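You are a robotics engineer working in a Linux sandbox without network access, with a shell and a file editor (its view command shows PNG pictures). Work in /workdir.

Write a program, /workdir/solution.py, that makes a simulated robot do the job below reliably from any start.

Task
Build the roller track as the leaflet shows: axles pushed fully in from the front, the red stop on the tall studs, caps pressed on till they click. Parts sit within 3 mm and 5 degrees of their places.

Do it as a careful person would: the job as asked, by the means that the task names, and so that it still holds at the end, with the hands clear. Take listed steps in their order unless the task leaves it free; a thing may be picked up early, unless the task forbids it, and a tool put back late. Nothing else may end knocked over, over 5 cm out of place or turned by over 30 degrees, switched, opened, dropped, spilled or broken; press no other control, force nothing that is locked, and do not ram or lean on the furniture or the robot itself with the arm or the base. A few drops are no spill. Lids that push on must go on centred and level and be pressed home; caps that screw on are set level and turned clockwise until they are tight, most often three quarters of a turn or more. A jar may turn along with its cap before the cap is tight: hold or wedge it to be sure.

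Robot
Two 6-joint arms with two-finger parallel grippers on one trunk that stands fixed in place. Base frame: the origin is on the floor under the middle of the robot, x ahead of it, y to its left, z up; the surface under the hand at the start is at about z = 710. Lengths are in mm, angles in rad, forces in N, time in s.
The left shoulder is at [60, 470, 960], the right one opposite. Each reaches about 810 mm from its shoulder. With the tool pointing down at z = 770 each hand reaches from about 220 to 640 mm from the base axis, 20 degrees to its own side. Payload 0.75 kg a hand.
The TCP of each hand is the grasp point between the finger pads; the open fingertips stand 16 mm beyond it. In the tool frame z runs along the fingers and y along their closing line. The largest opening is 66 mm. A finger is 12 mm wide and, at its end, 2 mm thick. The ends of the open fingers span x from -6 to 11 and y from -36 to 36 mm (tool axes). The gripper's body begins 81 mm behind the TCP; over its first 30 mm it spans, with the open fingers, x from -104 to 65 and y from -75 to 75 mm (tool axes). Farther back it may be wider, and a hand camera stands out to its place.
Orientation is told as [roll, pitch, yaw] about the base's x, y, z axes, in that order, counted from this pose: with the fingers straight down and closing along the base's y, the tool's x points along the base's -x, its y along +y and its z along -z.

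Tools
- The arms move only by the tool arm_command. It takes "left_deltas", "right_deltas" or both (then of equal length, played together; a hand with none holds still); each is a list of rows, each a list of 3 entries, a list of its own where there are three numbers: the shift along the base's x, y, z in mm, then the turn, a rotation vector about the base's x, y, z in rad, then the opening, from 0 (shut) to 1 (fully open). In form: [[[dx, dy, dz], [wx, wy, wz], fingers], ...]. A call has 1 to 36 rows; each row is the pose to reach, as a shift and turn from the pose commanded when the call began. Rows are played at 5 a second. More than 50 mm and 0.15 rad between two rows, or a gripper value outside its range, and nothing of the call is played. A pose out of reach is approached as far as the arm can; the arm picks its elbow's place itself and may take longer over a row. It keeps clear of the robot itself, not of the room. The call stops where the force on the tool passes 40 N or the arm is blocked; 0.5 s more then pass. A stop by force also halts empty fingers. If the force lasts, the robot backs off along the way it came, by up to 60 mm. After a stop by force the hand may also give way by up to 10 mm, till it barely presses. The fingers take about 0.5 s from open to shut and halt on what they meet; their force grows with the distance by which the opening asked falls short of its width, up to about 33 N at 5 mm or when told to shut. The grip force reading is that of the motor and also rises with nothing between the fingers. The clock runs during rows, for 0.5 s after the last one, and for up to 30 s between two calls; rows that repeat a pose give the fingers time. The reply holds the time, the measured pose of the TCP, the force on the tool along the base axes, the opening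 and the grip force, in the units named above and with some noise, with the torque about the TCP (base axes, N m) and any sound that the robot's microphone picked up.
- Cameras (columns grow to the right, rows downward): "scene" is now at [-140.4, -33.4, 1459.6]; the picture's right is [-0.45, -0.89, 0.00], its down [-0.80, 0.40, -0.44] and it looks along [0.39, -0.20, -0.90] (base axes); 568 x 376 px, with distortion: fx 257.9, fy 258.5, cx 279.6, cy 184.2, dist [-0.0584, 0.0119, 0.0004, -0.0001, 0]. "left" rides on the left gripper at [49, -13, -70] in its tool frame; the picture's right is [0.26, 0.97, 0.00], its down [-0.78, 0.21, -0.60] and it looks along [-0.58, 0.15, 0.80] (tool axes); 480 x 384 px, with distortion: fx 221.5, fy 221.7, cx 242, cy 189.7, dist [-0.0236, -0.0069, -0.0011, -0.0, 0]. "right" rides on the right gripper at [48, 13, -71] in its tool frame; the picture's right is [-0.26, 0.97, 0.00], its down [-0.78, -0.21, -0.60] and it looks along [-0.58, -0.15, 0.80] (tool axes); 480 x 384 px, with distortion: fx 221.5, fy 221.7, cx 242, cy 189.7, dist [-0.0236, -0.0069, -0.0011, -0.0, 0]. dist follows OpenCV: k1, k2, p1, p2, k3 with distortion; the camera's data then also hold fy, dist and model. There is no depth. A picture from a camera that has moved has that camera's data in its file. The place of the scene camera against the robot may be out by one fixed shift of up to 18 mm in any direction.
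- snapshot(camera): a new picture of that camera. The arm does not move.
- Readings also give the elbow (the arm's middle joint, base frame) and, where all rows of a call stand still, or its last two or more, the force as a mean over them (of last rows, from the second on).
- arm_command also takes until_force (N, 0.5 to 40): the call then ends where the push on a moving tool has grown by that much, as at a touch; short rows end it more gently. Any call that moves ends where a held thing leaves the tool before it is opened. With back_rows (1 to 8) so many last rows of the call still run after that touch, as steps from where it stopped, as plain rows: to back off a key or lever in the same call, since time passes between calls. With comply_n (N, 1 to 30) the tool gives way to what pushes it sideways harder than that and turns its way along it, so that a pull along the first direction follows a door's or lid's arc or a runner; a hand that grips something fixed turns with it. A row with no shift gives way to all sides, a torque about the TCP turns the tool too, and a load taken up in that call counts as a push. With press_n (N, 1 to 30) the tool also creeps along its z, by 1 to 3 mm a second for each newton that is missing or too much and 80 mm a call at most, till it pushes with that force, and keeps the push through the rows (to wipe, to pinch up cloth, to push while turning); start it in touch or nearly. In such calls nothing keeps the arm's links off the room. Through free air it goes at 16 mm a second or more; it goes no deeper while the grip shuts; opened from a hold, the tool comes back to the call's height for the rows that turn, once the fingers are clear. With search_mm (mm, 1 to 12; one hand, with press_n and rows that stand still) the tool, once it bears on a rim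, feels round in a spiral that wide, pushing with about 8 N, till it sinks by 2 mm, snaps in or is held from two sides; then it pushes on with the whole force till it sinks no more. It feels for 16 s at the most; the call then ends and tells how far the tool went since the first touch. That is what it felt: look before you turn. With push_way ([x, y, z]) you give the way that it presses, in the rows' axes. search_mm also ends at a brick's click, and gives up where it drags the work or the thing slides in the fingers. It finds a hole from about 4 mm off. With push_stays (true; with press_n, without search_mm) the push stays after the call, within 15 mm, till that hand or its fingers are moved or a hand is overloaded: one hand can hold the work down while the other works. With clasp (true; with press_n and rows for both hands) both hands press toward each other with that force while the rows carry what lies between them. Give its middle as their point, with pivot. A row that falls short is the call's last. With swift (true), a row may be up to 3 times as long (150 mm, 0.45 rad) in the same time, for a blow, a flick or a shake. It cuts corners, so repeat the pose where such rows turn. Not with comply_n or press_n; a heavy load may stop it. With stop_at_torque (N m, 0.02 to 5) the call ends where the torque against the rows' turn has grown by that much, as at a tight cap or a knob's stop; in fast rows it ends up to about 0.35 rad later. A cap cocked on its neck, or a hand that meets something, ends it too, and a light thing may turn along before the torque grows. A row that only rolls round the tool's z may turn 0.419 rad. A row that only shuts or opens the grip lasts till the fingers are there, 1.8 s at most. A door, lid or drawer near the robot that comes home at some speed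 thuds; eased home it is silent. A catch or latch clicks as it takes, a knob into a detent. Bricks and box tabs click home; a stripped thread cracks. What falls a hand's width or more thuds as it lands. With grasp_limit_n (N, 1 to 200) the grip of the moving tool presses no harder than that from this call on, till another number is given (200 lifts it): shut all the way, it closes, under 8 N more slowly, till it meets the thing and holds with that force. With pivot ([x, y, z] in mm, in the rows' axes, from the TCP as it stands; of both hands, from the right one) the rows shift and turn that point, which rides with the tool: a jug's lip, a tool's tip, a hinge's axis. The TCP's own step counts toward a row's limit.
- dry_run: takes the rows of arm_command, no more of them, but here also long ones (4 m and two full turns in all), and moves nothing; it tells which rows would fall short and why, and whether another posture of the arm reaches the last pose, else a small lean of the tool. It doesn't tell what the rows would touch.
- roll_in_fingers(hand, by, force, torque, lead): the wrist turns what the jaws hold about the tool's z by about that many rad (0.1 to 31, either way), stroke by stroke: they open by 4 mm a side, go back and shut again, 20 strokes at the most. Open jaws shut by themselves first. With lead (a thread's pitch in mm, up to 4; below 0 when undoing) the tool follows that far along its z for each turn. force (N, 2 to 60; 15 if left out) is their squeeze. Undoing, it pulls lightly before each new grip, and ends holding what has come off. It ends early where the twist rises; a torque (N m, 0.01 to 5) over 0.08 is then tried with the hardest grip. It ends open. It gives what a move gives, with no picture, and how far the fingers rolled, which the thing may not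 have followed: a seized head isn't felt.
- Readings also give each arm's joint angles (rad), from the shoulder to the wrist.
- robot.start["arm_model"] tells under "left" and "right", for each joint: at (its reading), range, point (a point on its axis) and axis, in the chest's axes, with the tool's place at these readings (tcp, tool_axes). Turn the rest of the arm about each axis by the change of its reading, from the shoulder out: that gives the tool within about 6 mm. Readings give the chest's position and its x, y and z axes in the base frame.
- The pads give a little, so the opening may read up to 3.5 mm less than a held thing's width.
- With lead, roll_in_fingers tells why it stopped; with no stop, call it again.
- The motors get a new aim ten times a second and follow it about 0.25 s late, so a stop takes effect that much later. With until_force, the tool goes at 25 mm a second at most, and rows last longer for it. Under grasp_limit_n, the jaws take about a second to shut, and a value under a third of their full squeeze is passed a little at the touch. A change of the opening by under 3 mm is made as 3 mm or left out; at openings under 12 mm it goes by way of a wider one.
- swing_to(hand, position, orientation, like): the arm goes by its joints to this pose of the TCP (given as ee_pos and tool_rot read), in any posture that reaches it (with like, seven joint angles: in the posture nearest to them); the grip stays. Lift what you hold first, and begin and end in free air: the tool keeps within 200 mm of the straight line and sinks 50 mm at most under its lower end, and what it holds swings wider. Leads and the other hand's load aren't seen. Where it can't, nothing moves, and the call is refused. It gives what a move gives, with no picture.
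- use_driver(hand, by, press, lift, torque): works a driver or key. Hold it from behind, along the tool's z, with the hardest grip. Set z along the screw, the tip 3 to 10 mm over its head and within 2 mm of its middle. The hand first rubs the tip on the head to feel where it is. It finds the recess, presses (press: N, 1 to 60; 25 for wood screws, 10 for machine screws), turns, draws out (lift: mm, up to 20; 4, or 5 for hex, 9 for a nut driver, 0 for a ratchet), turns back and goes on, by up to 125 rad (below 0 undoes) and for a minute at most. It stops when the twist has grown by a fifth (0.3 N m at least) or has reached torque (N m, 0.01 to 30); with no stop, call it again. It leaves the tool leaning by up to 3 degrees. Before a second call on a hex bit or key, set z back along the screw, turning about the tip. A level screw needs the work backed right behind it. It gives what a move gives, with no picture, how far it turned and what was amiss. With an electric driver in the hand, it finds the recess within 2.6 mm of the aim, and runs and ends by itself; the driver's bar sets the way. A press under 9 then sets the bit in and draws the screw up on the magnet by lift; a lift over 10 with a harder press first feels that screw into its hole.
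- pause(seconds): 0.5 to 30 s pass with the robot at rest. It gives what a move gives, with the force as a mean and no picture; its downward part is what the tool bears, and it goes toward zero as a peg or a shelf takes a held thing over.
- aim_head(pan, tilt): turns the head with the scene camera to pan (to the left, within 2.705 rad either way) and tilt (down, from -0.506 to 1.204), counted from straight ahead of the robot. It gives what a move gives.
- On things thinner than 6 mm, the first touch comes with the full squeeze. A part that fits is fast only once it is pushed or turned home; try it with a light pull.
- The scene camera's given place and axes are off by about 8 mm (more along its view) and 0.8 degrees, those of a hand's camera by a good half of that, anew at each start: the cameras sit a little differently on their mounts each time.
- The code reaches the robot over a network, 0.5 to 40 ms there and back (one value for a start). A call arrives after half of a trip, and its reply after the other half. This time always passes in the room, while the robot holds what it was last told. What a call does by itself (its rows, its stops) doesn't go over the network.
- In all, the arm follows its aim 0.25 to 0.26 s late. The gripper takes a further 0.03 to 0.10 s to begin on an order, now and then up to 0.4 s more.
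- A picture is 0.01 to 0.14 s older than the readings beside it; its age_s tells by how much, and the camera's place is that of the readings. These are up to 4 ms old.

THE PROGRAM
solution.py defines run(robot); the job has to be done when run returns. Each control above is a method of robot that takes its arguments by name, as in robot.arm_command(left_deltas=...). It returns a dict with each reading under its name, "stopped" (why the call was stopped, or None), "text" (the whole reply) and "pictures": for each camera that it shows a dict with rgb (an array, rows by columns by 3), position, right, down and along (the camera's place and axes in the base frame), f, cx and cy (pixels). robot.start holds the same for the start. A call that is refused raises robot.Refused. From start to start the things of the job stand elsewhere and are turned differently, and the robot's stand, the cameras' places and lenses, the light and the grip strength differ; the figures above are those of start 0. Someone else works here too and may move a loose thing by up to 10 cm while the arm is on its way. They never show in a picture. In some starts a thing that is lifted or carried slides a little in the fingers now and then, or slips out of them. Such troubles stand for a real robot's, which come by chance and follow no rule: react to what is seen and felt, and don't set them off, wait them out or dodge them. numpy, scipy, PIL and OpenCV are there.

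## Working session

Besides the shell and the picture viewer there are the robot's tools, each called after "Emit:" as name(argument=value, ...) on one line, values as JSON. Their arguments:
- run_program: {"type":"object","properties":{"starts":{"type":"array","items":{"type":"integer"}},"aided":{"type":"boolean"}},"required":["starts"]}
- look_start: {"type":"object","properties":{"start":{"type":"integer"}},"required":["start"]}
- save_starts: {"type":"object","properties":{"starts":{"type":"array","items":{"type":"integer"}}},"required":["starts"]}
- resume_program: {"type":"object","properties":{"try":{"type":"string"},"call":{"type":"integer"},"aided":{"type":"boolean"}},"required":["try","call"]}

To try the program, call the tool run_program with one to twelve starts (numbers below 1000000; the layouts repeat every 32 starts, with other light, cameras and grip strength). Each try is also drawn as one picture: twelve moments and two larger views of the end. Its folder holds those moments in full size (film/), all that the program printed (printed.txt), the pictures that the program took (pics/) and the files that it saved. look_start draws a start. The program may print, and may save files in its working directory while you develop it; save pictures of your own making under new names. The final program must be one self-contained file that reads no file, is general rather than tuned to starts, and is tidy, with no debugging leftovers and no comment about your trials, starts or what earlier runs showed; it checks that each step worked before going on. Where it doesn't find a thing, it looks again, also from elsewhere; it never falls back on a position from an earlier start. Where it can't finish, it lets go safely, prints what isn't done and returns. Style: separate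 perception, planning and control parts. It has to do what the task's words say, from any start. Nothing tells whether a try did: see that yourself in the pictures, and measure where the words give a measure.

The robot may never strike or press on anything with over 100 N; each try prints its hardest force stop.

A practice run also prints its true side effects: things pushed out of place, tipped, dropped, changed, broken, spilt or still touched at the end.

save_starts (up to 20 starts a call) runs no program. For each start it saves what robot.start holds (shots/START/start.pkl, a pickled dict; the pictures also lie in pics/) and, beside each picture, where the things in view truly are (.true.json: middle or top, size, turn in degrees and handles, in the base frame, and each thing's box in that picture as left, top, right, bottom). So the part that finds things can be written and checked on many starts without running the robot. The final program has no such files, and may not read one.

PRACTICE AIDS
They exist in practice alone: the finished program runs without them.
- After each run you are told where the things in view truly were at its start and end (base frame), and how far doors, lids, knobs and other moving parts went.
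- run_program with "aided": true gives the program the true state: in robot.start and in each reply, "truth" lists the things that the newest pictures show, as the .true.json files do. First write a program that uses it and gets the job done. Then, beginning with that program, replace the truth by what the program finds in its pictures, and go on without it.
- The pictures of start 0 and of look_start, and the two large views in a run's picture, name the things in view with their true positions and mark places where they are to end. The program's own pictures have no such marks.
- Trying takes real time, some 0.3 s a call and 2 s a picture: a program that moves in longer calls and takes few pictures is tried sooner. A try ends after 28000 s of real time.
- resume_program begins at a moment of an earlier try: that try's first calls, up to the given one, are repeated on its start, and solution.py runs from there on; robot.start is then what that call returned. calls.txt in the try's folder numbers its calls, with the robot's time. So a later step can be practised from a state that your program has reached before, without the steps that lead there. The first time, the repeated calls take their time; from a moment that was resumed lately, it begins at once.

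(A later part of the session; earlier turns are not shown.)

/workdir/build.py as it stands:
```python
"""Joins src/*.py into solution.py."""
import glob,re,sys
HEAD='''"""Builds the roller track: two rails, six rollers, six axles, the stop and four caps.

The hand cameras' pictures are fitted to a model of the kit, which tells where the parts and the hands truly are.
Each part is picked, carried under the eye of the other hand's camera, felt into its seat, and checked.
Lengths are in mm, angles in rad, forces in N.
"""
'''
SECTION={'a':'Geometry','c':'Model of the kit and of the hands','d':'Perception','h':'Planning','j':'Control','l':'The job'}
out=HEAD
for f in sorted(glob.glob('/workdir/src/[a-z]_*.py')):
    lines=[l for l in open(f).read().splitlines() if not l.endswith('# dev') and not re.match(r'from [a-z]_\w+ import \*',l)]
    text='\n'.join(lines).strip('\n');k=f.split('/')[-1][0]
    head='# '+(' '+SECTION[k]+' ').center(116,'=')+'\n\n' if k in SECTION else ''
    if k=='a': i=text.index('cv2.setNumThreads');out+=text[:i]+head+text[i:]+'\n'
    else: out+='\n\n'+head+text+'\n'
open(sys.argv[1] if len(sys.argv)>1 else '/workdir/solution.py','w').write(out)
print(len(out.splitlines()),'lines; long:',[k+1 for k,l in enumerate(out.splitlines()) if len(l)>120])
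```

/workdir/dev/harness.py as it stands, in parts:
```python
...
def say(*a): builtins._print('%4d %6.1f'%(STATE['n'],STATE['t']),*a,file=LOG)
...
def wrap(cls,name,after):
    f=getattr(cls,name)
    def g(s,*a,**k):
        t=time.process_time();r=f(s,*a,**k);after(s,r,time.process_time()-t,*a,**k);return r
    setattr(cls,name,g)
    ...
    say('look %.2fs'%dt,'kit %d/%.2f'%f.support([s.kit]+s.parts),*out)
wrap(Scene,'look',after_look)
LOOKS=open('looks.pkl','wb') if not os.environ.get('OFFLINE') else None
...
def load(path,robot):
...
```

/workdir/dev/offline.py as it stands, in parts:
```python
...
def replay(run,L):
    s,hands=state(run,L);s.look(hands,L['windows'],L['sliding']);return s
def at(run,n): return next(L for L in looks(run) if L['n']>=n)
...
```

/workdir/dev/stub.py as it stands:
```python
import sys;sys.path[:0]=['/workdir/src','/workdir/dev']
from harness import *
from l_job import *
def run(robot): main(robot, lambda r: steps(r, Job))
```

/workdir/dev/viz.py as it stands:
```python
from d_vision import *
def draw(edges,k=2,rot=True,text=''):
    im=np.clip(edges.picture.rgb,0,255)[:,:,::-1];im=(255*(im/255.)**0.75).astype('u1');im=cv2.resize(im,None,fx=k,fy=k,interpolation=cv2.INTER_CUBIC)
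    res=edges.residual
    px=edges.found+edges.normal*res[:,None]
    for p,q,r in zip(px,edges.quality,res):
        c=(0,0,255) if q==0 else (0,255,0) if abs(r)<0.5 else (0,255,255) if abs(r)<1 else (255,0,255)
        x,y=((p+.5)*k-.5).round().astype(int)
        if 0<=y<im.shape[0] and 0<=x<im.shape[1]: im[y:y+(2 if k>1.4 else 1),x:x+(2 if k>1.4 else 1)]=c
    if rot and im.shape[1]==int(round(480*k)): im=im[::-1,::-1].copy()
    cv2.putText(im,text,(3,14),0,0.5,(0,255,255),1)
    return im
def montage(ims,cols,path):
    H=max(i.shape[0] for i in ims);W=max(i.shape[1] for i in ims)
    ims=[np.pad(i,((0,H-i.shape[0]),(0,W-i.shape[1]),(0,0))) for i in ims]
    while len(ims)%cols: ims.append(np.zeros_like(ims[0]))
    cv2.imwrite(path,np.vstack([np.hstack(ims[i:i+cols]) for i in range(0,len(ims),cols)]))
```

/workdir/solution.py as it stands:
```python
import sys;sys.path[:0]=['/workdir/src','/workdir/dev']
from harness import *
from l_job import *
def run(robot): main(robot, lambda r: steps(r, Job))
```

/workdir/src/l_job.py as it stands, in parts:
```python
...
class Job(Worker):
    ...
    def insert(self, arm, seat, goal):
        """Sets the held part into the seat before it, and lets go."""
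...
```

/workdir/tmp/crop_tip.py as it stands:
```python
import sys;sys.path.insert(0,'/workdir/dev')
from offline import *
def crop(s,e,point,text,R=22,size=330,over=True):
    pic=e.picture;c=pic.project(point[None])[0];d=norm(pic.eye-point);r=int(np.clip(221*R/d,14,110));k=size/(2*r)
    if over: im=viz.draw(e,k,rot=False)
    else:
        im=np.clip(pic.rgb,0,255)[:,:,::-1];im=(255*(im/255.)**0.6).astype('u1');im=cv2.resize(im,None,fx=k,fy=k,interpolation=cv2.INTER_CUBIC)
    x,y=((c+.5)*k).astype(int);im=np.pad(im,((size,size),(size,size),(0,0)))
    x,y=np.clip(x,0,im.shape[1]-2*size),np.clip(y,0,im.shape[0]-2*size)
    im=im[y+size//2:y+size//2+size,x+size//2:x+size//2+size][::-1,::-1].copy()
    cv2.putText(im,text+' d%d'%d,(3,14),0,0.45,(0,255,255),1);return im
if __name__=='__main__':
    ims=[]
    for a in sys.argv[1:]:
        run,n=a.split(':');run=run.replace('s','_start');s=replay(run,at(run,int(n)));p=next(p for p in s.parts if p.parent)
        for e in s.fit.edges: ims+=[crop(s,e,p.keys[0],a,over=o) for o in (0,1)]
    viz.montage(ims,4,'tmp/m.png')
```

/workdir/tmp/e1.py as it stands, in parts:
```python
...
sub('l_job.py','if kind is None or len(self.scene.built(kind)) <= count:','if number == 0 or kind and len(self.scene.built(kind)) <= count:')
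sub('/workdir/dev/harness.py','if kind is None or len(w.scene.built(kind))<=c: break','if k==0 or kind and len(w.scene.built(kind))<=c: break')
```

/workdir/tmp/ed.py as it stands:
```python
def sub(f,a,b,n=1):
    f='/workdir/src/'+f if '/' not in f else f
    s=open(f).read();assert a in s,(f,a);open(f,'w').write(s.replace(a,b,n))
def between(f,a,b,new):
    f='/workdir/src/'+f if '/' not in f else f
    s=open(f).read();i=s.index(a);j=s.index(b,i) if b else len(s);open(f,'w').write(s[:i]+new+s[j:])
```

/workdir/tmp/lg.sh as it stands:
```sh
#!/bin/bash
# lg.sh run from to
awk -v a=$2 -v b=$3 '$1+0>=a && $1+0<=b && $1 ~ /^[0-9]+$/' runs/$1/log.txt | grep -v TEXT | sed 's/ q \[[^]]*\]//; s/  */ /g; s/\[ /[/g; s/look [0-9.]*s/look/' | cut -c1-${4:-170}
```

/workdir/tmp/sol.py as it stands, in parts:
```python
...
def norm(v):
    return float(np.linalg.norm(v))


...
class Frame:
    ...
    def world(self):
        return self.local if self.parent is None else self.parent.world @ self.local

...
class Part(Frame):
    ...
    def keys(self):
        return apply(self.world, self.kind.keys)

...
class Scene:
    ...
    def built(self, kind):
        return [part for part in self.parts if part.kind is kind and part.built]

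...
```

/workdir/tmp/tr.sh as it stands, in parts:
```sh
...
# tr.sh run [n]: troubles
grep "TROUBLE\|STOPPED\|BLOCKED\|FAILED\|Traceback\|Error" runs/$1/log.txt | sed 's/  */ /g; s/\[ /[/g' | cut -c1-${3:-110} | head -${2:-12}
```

```bash
cd /workdir; for s in 33 35 38 73 83 78 85 64; do echo "== $s"; grep "TROUBLE\|STOPPED\|BLOCKED\|FAILED\|Traceback\|Error\| forward\|register [lr]\|thud" runs/024_start$s/log.txt | sed 's/  */ /g; s/\[ /[/g' | awk '{ $2=""; if ($3=="BLOCKED") print $1,"B",$4,$5,$6; else if ($3=="register") { if ($1>30) print $1,$3,$4,$5 } else print }' | cut -c1-70 | head -24 | tr '\n' ';'; echo; done
```

```text
== 33
404 B axle 104 0;413 B axle 104 1;422 B axle 104 2;489 register right False;498 B axle 104 0;507 B axle 104 1;516 B axle 104 2;525 B axle 104 3;534 B axle 104 4;546 B axle 104 5;554 register right False;554  TROUBLE 0 the axle would not go in;557 register right False;566 B axle 104 0;575 B axle 104 1;584 B axle 104 2;593 B axle 104 3;602 B axle 104 4;611 B axle 104 5;619 register right False;619  TROUBLE 1 the axle would not go in;622 register right False;631 B axle 104 0;640 B axle 104 1;
== 35
24  forward [79.9 224.6 7.7] None None;24  forward [79.9 176.6 8.4] None None;112 register right False;155 B roller 28.3 0;164 B roller 28.3 1;210 B roller 28.3 0;219 B roller 28.3 1;525 B axle 104 0;534 B axle 104 1;543 B axle 104 2;552 B axle 104 3;561 B axle 104 4;573 B axle 104 5;581  TROUBLE 0 the axle would not go in;867 B axle 104 0;876 B axle 104 1;954 B axle 104 0;963 B axle 104 1;972 B axle 104 2;981 B axle 104 3;990 B axle 104 4;1293  TROUBLE 0 no cap can be brought to its place;1294  TROUBLE 1 no cap can be brought to its place;1294  TROUBLE 2 no cap can be brought to its place;
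== 38
18  TROUBLE 0 the right camera did not find the kit;32 register right True;449 register right True;863  STOPPED arm_command stopped in row 4 (right hand): the held thing;863  TROUBLE 0 the stop slipped out of the fingers;935  TROUBLE 0 the cap is no longer where it was;1078 B cap 6.2 0;1131 B cap 6.2 0;
== 73
20  forward [78.7 176. 8.2] None None;46 B rail 74.2 0;73 B rail 52.2 0;94 B rail 52.2 1;115 B rail 52.2 2;136 B rail 52.2 3;817 B axle 104 0;
== 83
530 B axle 104 0;
== 78
57 B rail 52.2 0;66 B rail 52.2 1;357 B roller 28.3 0;366 B roller 28.3 1;410  STOPPED arm_command stopped in row 29 (right hand): the held thin;410  TEXT arm_command heard: thud;410  TROUBLE 0 the axle slipped out of the fingers;411  TEXT arm_command heard: thud;439 register right False;442 register right False;618 register right False;669 B axle 8 0;749 B axle 104 0;853 B axle 104 0;868 B axle 104 1;877 B axle 104 2;907 B axle 8 0;913 B axle 8 1;919 B axle 8 2;925 B axle 8 3;950 register right False;953 register right False;956 register right False;982  TROUBLE 0 a axle can't be found;
== 85
20  forward [79.1 176. 9. ] 36.4 [-84. 120. 8.5];82 B rail 74.2 0;435  TROUBLE 0 the fingers missed the roller;594 register right True;624 B axle 8 0;814 B axle 104 0;900 B axle 104 0;1132 B cap 6.2 0;1168  TROUBLE 0 the cap is no longer where it was;1173  TROUBLE 1 no cap can be brought to its place;1173  TROUBLE 2 no cap can be brought to its place;1173  TROUBLE 3 no cap can be brought to its place;1173  TROUBLE 4 no cap can be brought to its place;1173  TROUBLE 5 no cap can be brought to its place;1173  TROUBLE 6 no cap can be brought to its place;1173  TROUBLE 7 no cap can be brought to its place;1173  FAILED 20 no cap can be brought to its place;
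== 64
423 register right True;
```

```bash
cd /workdir; tmp/lg.sh 024_start33 489 546 150 | grep "keys\|move r 20" | awk '{$2="";print}' | cut -c1-75 | paste - - - - | cut -c1-250 | head -12; python3 tmp/crop_tip.py 024s33:495 024s33:498 024s33:507
```

```text
492  keys [0.3 -0.1 -1.8 0.3 -0.1 -1.5]	495  keys [-0.2 -0.9 -1.2 -0.2 -0.7 -0.9]	496  move r 20 miss [-5.3 -0.6 -1.7 -0.4 0.4 0. ] F [-8.7, -4.6, 1.3] w 14.	498  keys [-5.6 -1.6 -3.3 -5.6 -1.5 -2.6]
501  keys [-0.6 -0.2 0.5 -0.6 -0.1 0.2]	504  keys [-1.7 0.4 -0.1 -1.7 0.6 -0.3]	505  move r 20 miss [-5.8 -0.9 -1.3 -0.7 0.8 0.2] F [-10.2, -4.5, 1.6] w 14	507  keys [-5.7 0.2 -1.6 -5.7 -0. -1.3]
510  keys [0.4 -1. -0.1 0.4 -0.9 0. ]	513  keys [0.8 0.9 -0.2 0.8 0.6 -0.4]	514  move r 20 miss [-5.4 -0.5 -1.3 -0.7 0.8 0.3] F [-8.8, -2.2, 0.3] w 14.	516  keys [-5.7 0.4 -4.4 -5.7 0.1 -2.5]
519  keys [0.4 -1. -0.3 0.4 -1.3 -0.5]	522  keys [0.5 -1.3 -0.3 0.5 -1.2 -0.4]	523  move r 20 miss [-5.8 -1.1 -2.1 -0.5 0.7 0.4] F [-10.0, -4.8, 1.7] w 14	525  keys [-5.7 -1.2 -3.8 -5.7 -1.4 -3. ]
528  keys [-1. 0.6 1.2 -1. 0.5 1.3]	531  keys [0.8 0.7 1.1 0.8 0.9 0.7]	532  move r 20 miss [-5.4 -1.4 -1.1 -0.4 0.6 0.5] F [-10.0, -5.0, 1.1] w 14	534  keys [-5.7 0.1 -3.2 -5.7 -0.6 -2.1]
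537  keys [0.4 -1.8 0.1 0.4 -1.9 0.2]	540  keys [-1.6 -1.4 0.1 -1.6 -1.6 -0. ]	543  keys [0. -0.5 -0.9 0. -0.4 -0.6]	544  move r 20 miss [-5.6 -0.8 -2. -0.4 0.7 0.3] F [-10.9, -4.5, 0.9] w 14.
546  keys [-5.8 -0.2 -6.3 -5.7 -0.6 -4.2]			
```

View /workdir/tmp/m.png

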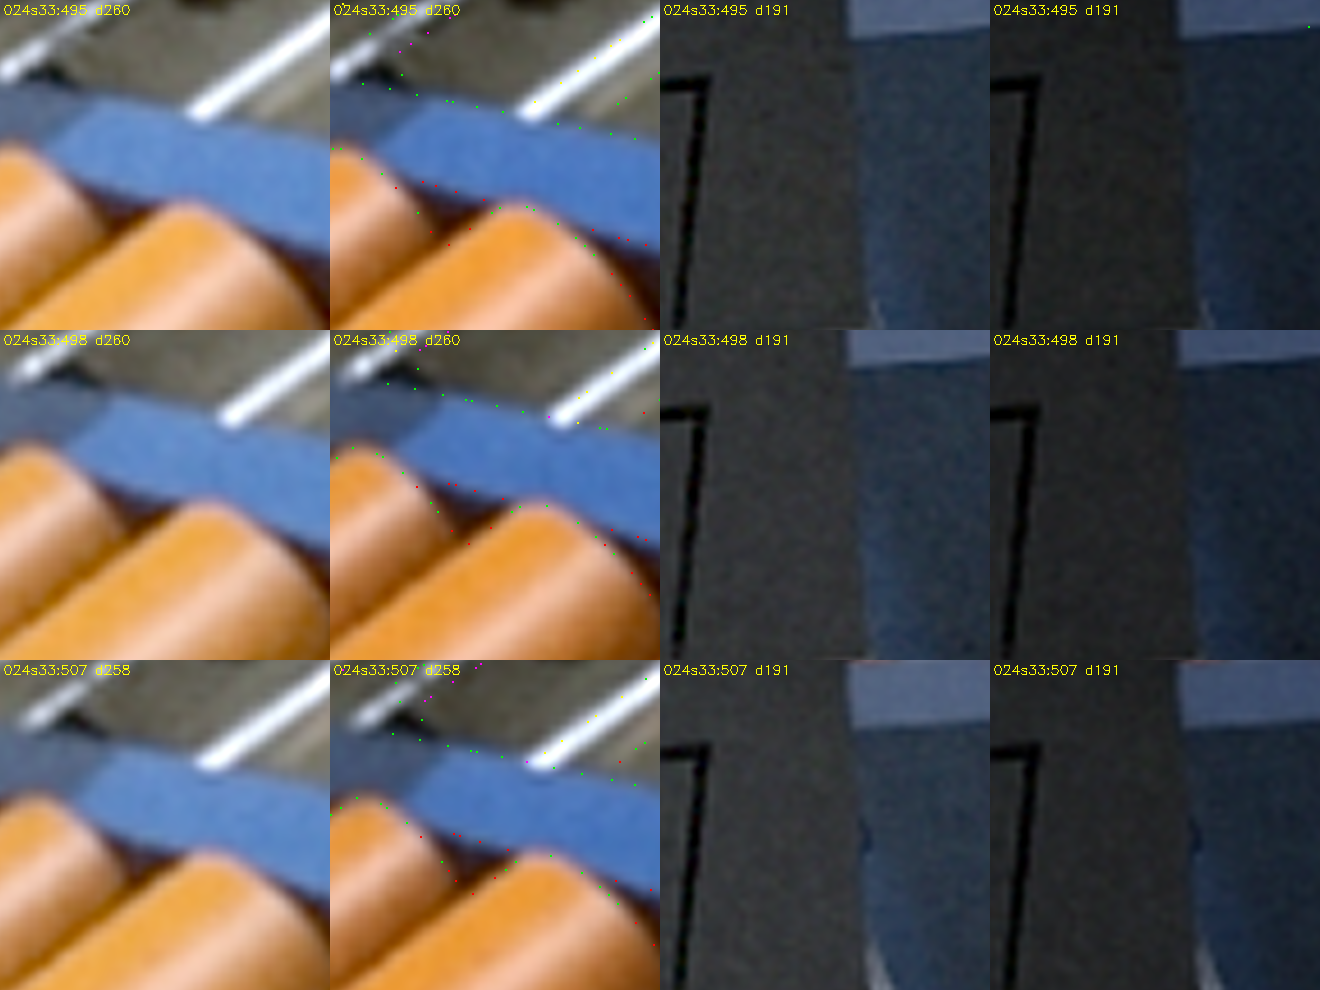

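```bash
cd /workdir; python3 - <<'EOF'
import cv2,numpy as np,glob
f=lambda r,n:cv2.imread('/workdir/runs/%s/fit/%04d.jpg'%(r,n))
import subprocess
a=f('024_start33',495);n=sorted(int(x[-8:-4]) for x in glob.glob('/workdir/runs/024_start35/fit/*.jpg') if int(x[-8:-4])<525)[-1];b=f('024_start35',n)
cv2.imwrite('/workdir/tmp/m.png',np.vstack([a,b]))
EOF
```

```text
(no output)
```

View /workdir/tmp/m.png

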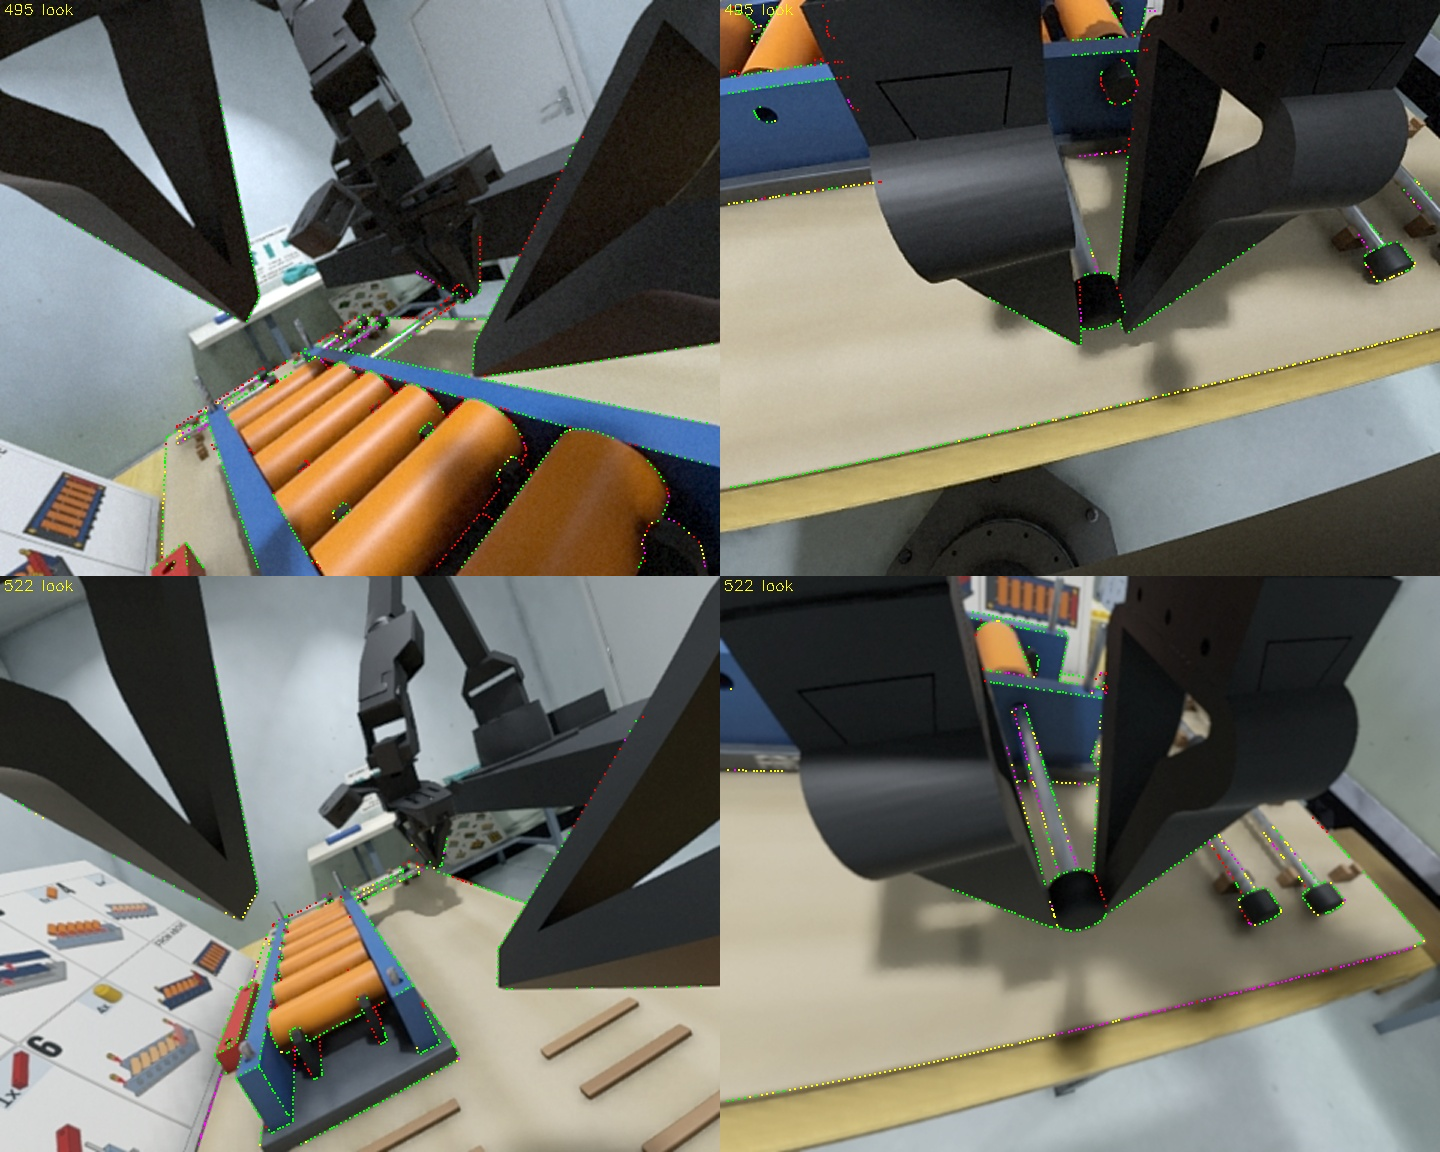

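```bash
cd /workdir; python3 - <<'EOF'
import sys;sys.path.insert(0,'tmp')
from ed import *
sub('/workdir/dev/harness.py',"wrap(Scene,'look',after_look)","""def versus(s):
    T=STATE['truth'];T=T['things'] if isinstance(T,dict) else T
    if not T: return
    for t in T:
        if 'rail' in t['name'] and abs(t['centre'][2]-755)<2:
            R=STATE.setdefault('rails',{});R[round(t['centre'][0]/30)]=t['centre']
    R=list(STATE.get('rails',{}).values())
    for p in s.parts:
        if p.parent and R:
            front=min(R);mine=min(s.built(RAIL),key=lambda r:r.world[0,3]).world[:3,3];o=np.array(front)-mine
            c=[t for t in T if p.kind.name in t['name']]
            if c:
                t=min(c,key=lambda t:norm(np.array(t['centre'])-o-p.world[:3,3]));ax=p.world[:3,0]
                say('TRUTH true-est',np.array(t['centre'])-o-p.world[:3,3],'yaw',t['yaw'],'tilt',t['tilt'],'z',np.array(t['foot_top_z'])-o[2],'est yaw %.1f pitch %.1f z %.1f'%(np.degrees(np.arctan2(ax[1],ax[0])),np.degrees(np.arcsin(ax[2])),p.world[2,3]))
wrap(Scene,'look',after_look)
wrap(Scene,'look',lambda s,*a,**k:versus(s))""")
EOF
grep checkpoint runs/024_start33/log.txt | sed -n 9,13p | cut -c1-70;  grep checkpoint runs/024_start35/log.txt | sed -n 9,12p | cut -c1-70; sed -i 's/steps(r, Job)/steps(r, Job, last=11)/' solution.py; cat solution.py | tail -1
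```

```text
 344  380.6 == checkpoint roller; resume call 344 cpu 75
 380  410.9 == checkpoint roller; resume call 380 cpu 80
 472  502.6 == checkpoint axle; resume call 472 cpu 89
 707  713.5 == checkpoint axle; resume call 707 cpu 147
 788  808.4 == checkpoint axle; resume call 788 cpu 156
 436  535.8 == checkpoint roller; resume call 436 cpu 104
 501  614.0 == checkpoint roller; resume call 501 cpu 115
 638  728.7 == checkpoint axle; resume call 638 cpu 129
 705  789.0 == checkpoint axle; resume call 705 cpu 137
def run(robot): main(robot, lambda r: steps(r, Job, last=11))
```

Emit:
resume_program(try="runs/024_start33", call=472, aided=true)

```text
start 33: the program ran to its end; ended at 715 s after 223 calls; force stops 0; side effects: none; picture: runs/025_start33/film.png
truly, at the start (base frame, mm): blue side rail middle [259.0, -105.0, 743.0], turned -90.0 degrees; blue side rail middle [307.0, -105.0, 743.0], turned -90.0 degrees; orange roller middle [289.0, 211.0, 737.0], turned -90.0 degrees; headed axle middle [304.0, -319.0, 734.0], turned -90.0 degrees; orange roller middle [289.0, 153.0, 737.0], turned -90.0 degrees; headed axle middle [304.0, -369.0, 734.0], turned -90.0 degrees; orange roller middle [289.0, 95.0, 737.0], turned -90.0 degrees; headed axle middle [304.0, -419.0, 734.0], turned -90.0 degrees; orange roller middle [401.0, 211.0, 737.0], turned -90.0 degrees; headed axle middle [456.0, -319.0, 734.0], turned -90.0 degrees; orange roller middle [401.0, 153.0, 737.0], turned -90.0 degrees; headed axle middle [456.0, -369.0, 734.0], turned -90.0 degrees; orange roller middle [401.0, 95.0, 737.0], turned -90.0 degrees; headed axle middle [456.0, -419.0, 734.0], turned -90.0 degrees; red end stop middle [522.0, -105.0, 733.0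], turned -90.0 degrees; yellow stud cap middle [499.0, 215.0, 730.0], turned -90.0 degrees
truly, at the end (base frame, mm): blue side rail middle [372.0, -104.0, 755.0], turned -90.0 degrees; blue side rail middle [468.0, -104.0, 755.0], turned -90.0 degrees; orange roller middle [419.0, -43.0, 763.0], turned -90.0 degrees; headed axle middle [304.0, -319.0, 734.0], turned -90.0 degrees; orange roller middle [421.0, -168.0, 763.0], turned -90.0 degrees; headed axle middle [304.0, -369.0, 734.0], turned -90.0 degrees; orange roller middle [421.0, -209.0, 763.0], turned -90.0 degrees; headed axle middle [415.0, -168.0, 764.0], turned -90.0 degrees; orange roller middle [419.0, -125.0, 762.0], turned 90.0 degrees; headed axle middle [415.0, -209.0, 764.0], turned -90.0 degrees; orange roller middle [420.0, -83.0, 762.0], turned -90.0 degrees; headed axle middle [456.0, -369.0, 734.0], turned -90.0 degrees; orange roller middle [419.0, 1.0, 762.0], turned -90.0 degrees; headed axle middle [456.0, -419.0, 734.0], turned -90.0 degrees; red end stop middle [522.0, -105.0, 733.0], turned -90.0 degrees; yellow stud cap middle [499.0, 215.0, 730.0], turned -90.0 degrees
```

Emit:
resume_program(try="runs/024_start35", call=501, aided=true)

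```text
start 35: the program ran to its end; ended at 748 s after 151 calls; force stops 0; side effects: none; picture: runs/026_start35/film.png
truly, at the start (base frame, mm): blue side rail middle [358.0, -205.0, 743.0], turned -90.0 degrees; blue side rail middle [406.0, -205.0, 743.0], turned -90.0 degrees; orange roller middle [389.0, 111.0, 737.0], turned -90.0 degrees; headed axle middle [404.0, -420.0, 734.0], turned -90.0 degrees; orange roller middle [389.0, 53.0, 737.0], turned -90.0 degrees; headed axle middle [404.0, -470.0, 734.0], turned -90.0 degrees; orange roller middle [388.0, -5.0, 737.0], turned -90.0 degrees; headed axle middle [404.0, -520.0, 734.0], turned -90.0 degrees; orange roller middle [501.0, 111.0, 737.0], turned -90.0 degrees; headed axle middle [556.0, -420.0, 734.0], turned -90.0 degrees; orange roller middle [501.0, 53.0, 737.0], turned -90.0 degrees; headed axle middle [556.0, -470.0, 734.0], turned -90.0 degrees; orange roller middle [500.0, -5.0, 737.0], turned -90.0 degrees; headed axle middle [556.0, -520.0, 734.0], turned -90.0 degrees; red end stop middle [621.0, -205.0, 733.0], turned -90.0 degrees; yellow stud cap middle [599.0, 115.0, 730.0], turned -90.0 degrees
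truly, at the end (base frame, mm): blue side rail middle [567.0, -205.0, 755.0], turned -90.0 degrees; blue side rail middle [471.0, -205.0, 755.0], turned -90.0 degrees; orange roller middle [519.0, -226.0, 762.0], turned -90.0 degrees; headed axle middle [404.0, -420.0, 734.0], turned -90.0 degrees; orange roller middle [520.0, -268.0, 763.0], turned -90.0 degrees; headed axle middle [515.0, -268.0, 764.0], turned -90.0 degrees; orange roller middle [520.0, -310.0, 763.0], turned -90.0 degrees; headed axle middle [515.0, -310.0, 764.0], turned -90.0 degrees; orange roller middle [518.0, -184.0, 763.0], turned -90.0 degrees; headed axle middle [556.0, -420.0, 734.0], turned -90.0 degrees; orange roller middle [520.0, -141.0, 763.0], turned -90.0 degrees; headed axle middle [556.0, -470.0, 734.0], turned -90.0 degrees; orange roller middle [519.0, -99.0, 763.0], turned -90.0 degrees; headed axle middle [556.0, -520.0, 734.0], turned -90.0 degrees; red end stop middle [622.0, -205.0, 733.0], turned -90.0 degrees; yellow stud cap middle [599.0, 115.0, 730.0], turned -90.0 degrees
```

```bash
cd /workdir; for r in 025_start33 026_start35; do grep -A1 "TRUTH" runs/$r/log.txt | grep -v "^--" | sed 's/  */ /g; s/\[ /[/g' | awk '{$2="";print}' | paste - - | grep keys | sed 's/TRUTH true-est//; s/\t[0-9]* / /' | awk 'NR%3==1' | cut -c1-150 | head -12; grep -c BLOCKED runs/$r/log.txt; done
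```

```text
492   [-0.5 2.4 1.4] yaw -89.0 tilt 91 z [32.6 53.6] est yaw -0.2 pitch -0.3 z 42.1  keys [-0. -1.4 -1.5 -0. -1.1 -1.2]
501   [-0.2 2.9 0.8] yaw -88.0 tilt 91 z [31.6 51.6] est yaw 0.1 pitch -0.5 z 40.8  keys [-5.7 -0.5 -3.1 -5.7 -0.7 -2.5]
510   [-0.1 2.7 0.7] yaw -88.0 tilt 91 z [34.6 53.6] est yaw 0.1 pitch -1.1 z 42.9  keys [-5.7 -1.2 -3.3 -5.7 -1.3 -2.1]
519   [-0. 2.9 0.8] yaw -88.0 tilt 91 z [30.6 50.6] est yaw 0.3 pitch -1.0 z 39.8  keys [-5.7 -0.8 -3.3 -5.7 -1.1 -2.2]
528   [-0.1 2.5 1.3] yaw -87.0 tilt 91 z [33.6 54.6] est yaw 0.5 pitch -0.5 z 43.3  keys [-5.6 -0. -3.5 -5.6 -0.6 -2.9]
537   [-0. 2.9 1. ] yaw -88.0 tilt 91 z [31.6 51.6] est yaw 0.6 pitch -0.9 z 40.6  keys [-5.7 0. -3.4 -5.7 -0.6 -2.4]
546   [0. 2.5 0.8] yaw -88.0 tilt 90 z [30.6 49.6] est yaw 0.2 pitch -1.5 z 38.8  keys [-5.7 -0.1 -4.6 -5.7 -0.4 -2.9]
554   [-0.3 2.7 0.7] yaw -89.0 tilt 92 z [31.6 53.6] est yaw -0.1 pitch 0.0 z 41.9  keys [1.1 -0.4 0.1 1.1 -0.3 0.1]
566   [0. 2.8 0.5] yaw -88.0 tilt 91 z [32.6 51.6] est yaw 0.5 pitch -1.1 z 41.1  keys [-5.9 0.8 -3.4 -5.9 0.2 -2.2]
575   [0. 2.7 0.4] yaw -88.0 tilt 91 z [34.6 53.6] est yaw 0.3 pitch -0.7 z 43.2  keys [-5.9 -0.6 -2.7 -5.9 -0.9 -1.8]
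584   [0.1 1.9 1.1] yaw -88.0 tilt 91 z [30.6 50.6] est yaw 0.4 pitch -0.9 z 39.5  keys [-6. -0.4 -3.8 -6. -0.8 -2.7]
593   [0. 2.3 1. ] yaw -88.0 tilt 91 z [33.6 53.6] est yaw 0.6 pitch -0.9 z 42.6  keys [-5.9 0.4 -3.8 -5.9 -0.3 -2.8]
14
519   [-0. -0.6 -3.4] yaw -90.0 tilt 87 z [25.6 53.6] est yaw -0.1 pitch -0.2 z 43.0  keys [-1.6 0.5 -0.6 -1.6 0.6 -0.3]
528   [-0.6 0.2 -0.9] yaw -89.0 tilt 87 z [23.7 51.7] est yaw -0.3 pitch -2.3 z 38.6  keys [-5.5 -0.5 -7.3 -5.4 -0.2 -4.7]
537   [-1.2 1.7 1.3] yaw -89.0 tilt 88 z [30.8 55.8] est yaw -0.7 pitch -1.6 z 42.4  keys [0.5 -2. -4.4 0.5 -1.3 -2.6]
546   [-1.2 0.6 0.8] yaw -89.0 tilt 90 z [30.7 52.7] est yaw -0.2 pitch -0.3 z 40.8  keys [-0.3 -0.6 -1.3 -0.3 -0.4 -1. ]
555   [-1.4 1.4 0.2] yaw -88.0 tilt 89 z [29.9 52.9] est yaw -0.1 pitch -0.3 z 40.8  keys [-0.5 -0.6 -1.4 -0.5 -0.5 -1. ]
598   [-1.5 -0.1 -0.3] yaw -90.0 tilt 89 z [32. 52.] est yaw -0.0 pitch -0.1 z 42.3  keys [0.1 0.1 -1.1 0.1 0.2 -1. ]
607   [-0.6 0. -0.4] yaw -90.0 tilt 89 z [32. 52.] est yaw 0.2 pitch -0.1 z 42.4  keys [-1.3 0.3 -1. -1.3 0.1 -0.9]
616   [-1.4 0.5 0.2] yaw -90.0 tilt 90 z [32. 51.] est yaw -0.3 pitch 0.3 z 41.8  keys [-0.7 -0.7 0.3 -0.7 -0.4 0. ]
625   [-1.4 1.6 0.4] yaw -89.0 tilt 89 z [32.1 51.1] est yaw -0.0 pitch 0.1 z 41.7  keys [-0.9 -0.7 0. -0.9 -0.7 -0.1]
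1
```

```bash
cd /workdir; cat > tmp/crop_ax.py <<'EOF'
import sys;sys.path.insert(0,'/workdir/dev');sys.path.insert(0,'/workdir/tmp')
from offline import *
from crop_tip import crop
ims=[]
for a in sys.argv[1:]:
    run,n=a.split(':');run=run.replace('s','_start');s=replay(run,at(run,int(n)));p=next(p for p in s.parts if p.parent)
    for e in s.fit.edges: ims+=[crop(s,e,p.keys[1],a,R=75,size=360,over=o) for o in (0,1)]
viz.montage(ims,4,'tmp/m.png')
EOF
tmp/lg.sh 024_start35 508 525 170 | grep "look\|relocate\|approach"; python3 tmp/crop_ax.py 024s35:513 024s35:519
```

```text
 508 626.5 look kit 487/0.74 r [-0.7 -0.1 -0.1 0.1 0.1 -0. ]
 510 627.5 look kit 470/0.78 r [0.6 0.3 0.3 0. -0. 0. ]
 513 629.6 look kit 555/0.81 r [0.1 -0.1 0. -0.1 0.1 0. ] axle [-2. 0.6 -0.1 0.1 -0. -0.8] 123/0.74
 513 629.6 approach 1.2
 516 632.8 look kit 997/0.68 l [0.4 0.2 0. -0.1 -0. 0.1] r [0. -0.1 -0.8 -0.1 0.1 0.1] axle [0.1 -0.5 -1.3 0.1 -1. 0.4] 149/0.66
 519 634.9 look kit 1080/0.70 l [0. 0.2 -0.1 -0. 0. -0. ] r [-0.5 -0.2 0.7 -0.1 0. 0. ] axle [-0.3 -0.3 1.6 0.1 1.1 0.2] 157/0.76
 522 635.8 look kit 1080/0.79 l [-0. 0.1 -0.1 0. 0. 0. ] r [-0.7 -0.3 -0. 0.1 0. 0. ] axle [-0.1 -0.4 0.6 0. 0.3 0.3] 156/0.81
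 525 640.6 look kit 1076/0.82 l [-0.1 0.1 0.2 -0. -0. -0. ] r [0.4 -0.2 0.1 -0. -0.1 -0. ] axle [0.1 -0.2 -0.9 -0. -1.1 0.2] 144/0.82
```

View /workdir/tmp/m.png

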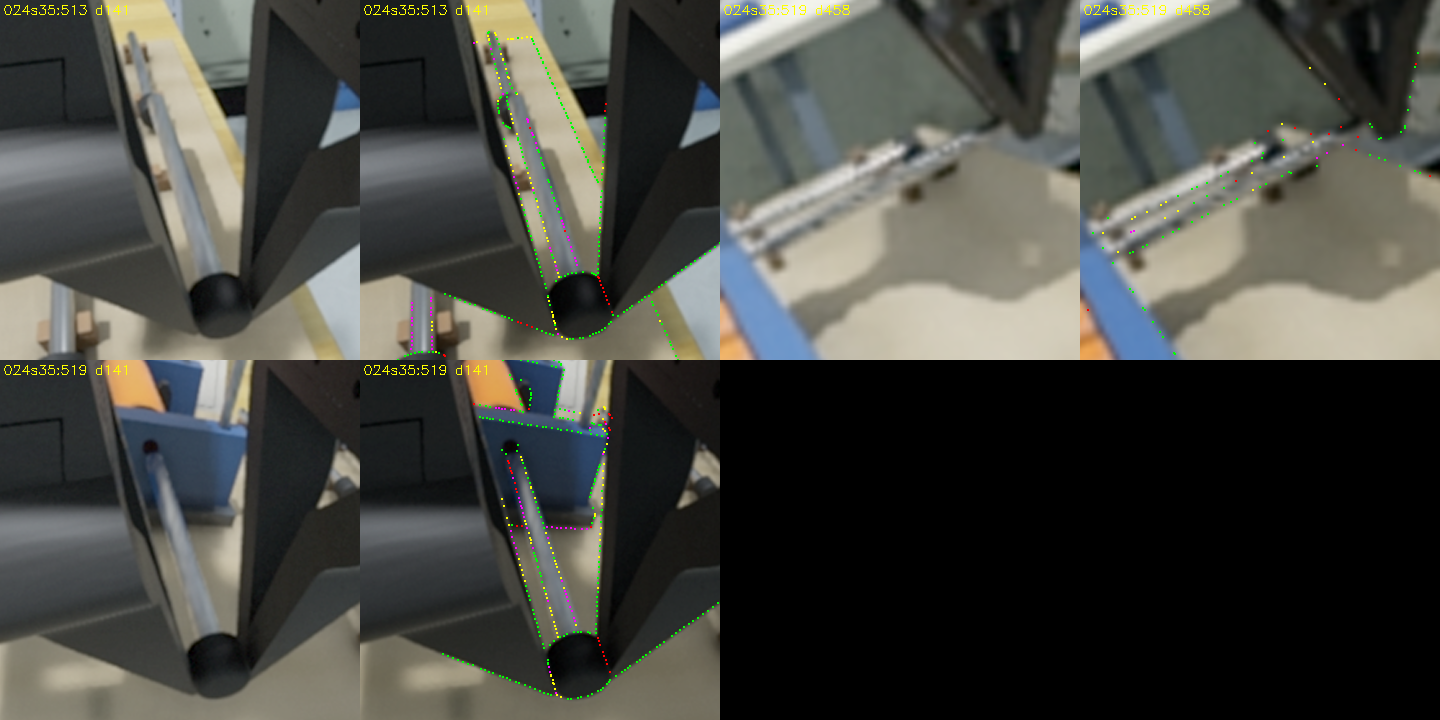

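```bash
cd /workdir; tmp/lg.sh 024_start78 396 412 150 | grep -v "look kit\|close"; python3 - <<'EOF'
import sys;sys.path.insert(0,'dev')
from offline import *
C,M=pickle.load(open('runs/024_start78/calls.pkl','rb'))
for c in C:
    if 407<=c[0]<=411 and c[1]=='arm_command':
        r=c[3];k=c[2].get('right_deltas');print(c[0],r['right_ee_pos'],r['right_tool_rot'],r['right_grip_width'],k and len(k),k and [np.round(k[i][0]).tolist()+np.round(k[i][1],1).tolist() for i in range(0,len(k),6)])
EOF
tmp/lg.sh 024_start73 52 75 120 | grep -v "look kit"
```

```text
 396 423.3 == checkpoint roller; resume call 396 cpu 68
 396 423.3 === step 10 axle [-105.]
 396 423.3 fetch 4.5 right [38.4 -265.9 12.8] None
 398 439.8 move r 66 miss [-2. -0.4 1. 0.2 -0.1 -0. ] F [1.6, 0.4, 2.2] w 66.0
 399 439.8 target axle 90/0.92 [0.3 -0.1 -0.2]
 400 440.8 move r 2 miss [-1.3 0.7 0.1 0.2 0.1 0.2] F [1.8, -0.7, 2.6] w 66.0
 401 440.8 target axle 97/0.76 [0.3 0.1 -0.4]
 402 442.1 move r 3 miss [-0.6 0. -0.6 0. 0.3 -0.2] F [-3.9, 0.2, 2.3] w 28.1
 404 442.9 move r 1 miss [0.3 -0.3 0.9 -0.1 0.2 -0.4] F [-5.0, -0.1, 8.6] w 27.9
 407 445.0 move r 3 miss [-0.6 0.1 -0.9 0. 0.2 0.3] F [4.3, -1.1, -4.5] w 14.6
 408 445.0 approach 1.5
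 410 459.7 STOPPED arm_command stopped in row 29 (right hand): the held thing left the tool; the commanded pose is now the measured one
 410 459.7 TROUBLE 0 the axle slipped out of the fingers
 412 467.6 move r 30 miss [0.8 0.1 0.2 -0.4 0.4 -0.1] F [1.2, 0.1, -3.8] w 66.0
407 [394.8, -468.7, 764.9] [-0.26, -0.002, -3.091] 14.6 3 [[2.0, -1.0, 19.0, -0.0, -0.0, 0.0]]
409 [300.3, -396.2, 870.0] [0.042, 0.157, -0.714] 14.6 36 [[-4.0, -1.0, 10.0, 0.0, 0.0, 0.0], [-44.0, -2.0, 96.0, -0.0, 0.0, 0.0], [-48.0, 6.0, 96.0, -0.0, -0.0, 0.2], [-55.0, 20.0, 97.0, -0.0, -0.1, 0.6], [-67.0, 38.0, 98.0, -0.0, -0.2, 1.1], [-82.0, 58.0, 99.0, -0.0, -0.3, 1.8]]
410 [216.3, -343.0, 875.7] [0.023, -0.028, 2.583] 0.0 36 [[-3.0, 3.0, 0.0, 0.0, -0.0, 0.1], [-22.0, 20.0, 1.0, 0.0, -0.1, 0.9], [-42.0, 33.0, 1.0, 0.0, -0.2, 1.6], [-61.0, 43.0, 1.0, 0.1, -0.2, 2.3], [-78.0, 49.0, 0.0, 0.1, -0.2, 2.9], [-91.0, 53.0, -0.0, -0.2, 0.2, -2.8]]
411 [215.9, -343.1, 875.7] [0.026, -0.026, 2.587] 66.0 1 [[0.0, 0.0, 0.0, 0.0, 0.0, 0.0]]
 52 82.6 keys [0. -0.8 -0.9 -0.2 -0.8 0.8]
 53 87.5 move r 20 miss [-1.5 0.3 -2.1 0. 0.1 0.5] F [-0.1, -0.9, 0.9] w 13.8
 55 87.5 keys [-4.7 -0.5 -6.9 0.4 -0.3 2.2]
 55 87.5 keys [-5. -0.2 60.8 0.1 -0.1 69.9]
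 56 88.5 move r 1 miss [0.4 -0.9 -2. -0.2 -0.1 -0. ] F [2.2, 0.0, -0.9] w 13.8
 58 88.5 keys [-0.1 -0.8 -2.7 0.3 -0.8 -0.6]
 59 89.4 move r 1 miss [-0.1 -0.7 -2.7 -0.2 0.3 -0. ] F [0.0, 0.2, 0.1] w 13.8
 61 89.4 keys [0.1 -0.8 -2.3 -0. -0.8 -1.7]
 62 94.2 move r 20 miss [-0.2 -0.4 -2.6 0.2 0.1 0.1] F [2.6, 0.5, 0.1] w 13.8
 64 94.2 keys [0.6 -0.7 -1.7 -0.3 -0.7 -2.9]
 64 94.2 keys [0.6 -0.7 44. -0.3 -0.7 42.8]
 65 95.2 move r 1 miss [1. -0.2 -0.6 0.2 -0.4 0.1] F [-3.1, -2.1, -0.3] w 13.8
 67 95.2 keys [0.9 -0.2 -2.1 0.6 -0.2 -0.2]
 68 96.3 move r 2 miss [-0.5 0.7 -2.3 0. -0.1 -0.1] F [-6.3, -2.7, -0.7] w 13.8
 70 96.3 keys [0.5 0.3 -1.2 0.1 0.3 -0.9]
 71 97.7 move r 3 miss [1.6 0.8 15.6 0.1 -0.5 0.1] F [-19.9, -10.4, 21.0] w 13.8
 73 97.7 keys [0.9 0.4 14.7 0.9 0.4 15.2]
 73 97.7 BLOCKED rail 52.2 0 [19.9 10.5 -21. ]
 73 97.7 keys [0.9 0.4 14.7 0.9 0.4 15.2]
 74 98.8 move r 2 miss [-0.5 -1.2 -4.3 -0.3 0.4 0. ] F [5.5, 2.8, -6.2] w 13.8
```

```bash
cd /workdir && ls && wc -l src/* && ls runs | tail -12 && cat dev/stub.py && cat build.py
```

```text
build.py
dev
pics
runs
shots
solution.py
src
start0
tmp
      0 src/__pycache__
     64 src/a_math.py
    108 src/b_solids.py
     89 src/c_model.py
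    333 src/d_vision.py
     77 src/e_chain.py
     72 src/f_hand.py
    351 src/g_scene.py
    117 src/h_space.py
    222 src/i_plan.py
    123 src/j_arm.py
    213 src/k_robot.py
    306 src/l_job.py
   2075 totalwc: src/__pycache__: Is a directory
```

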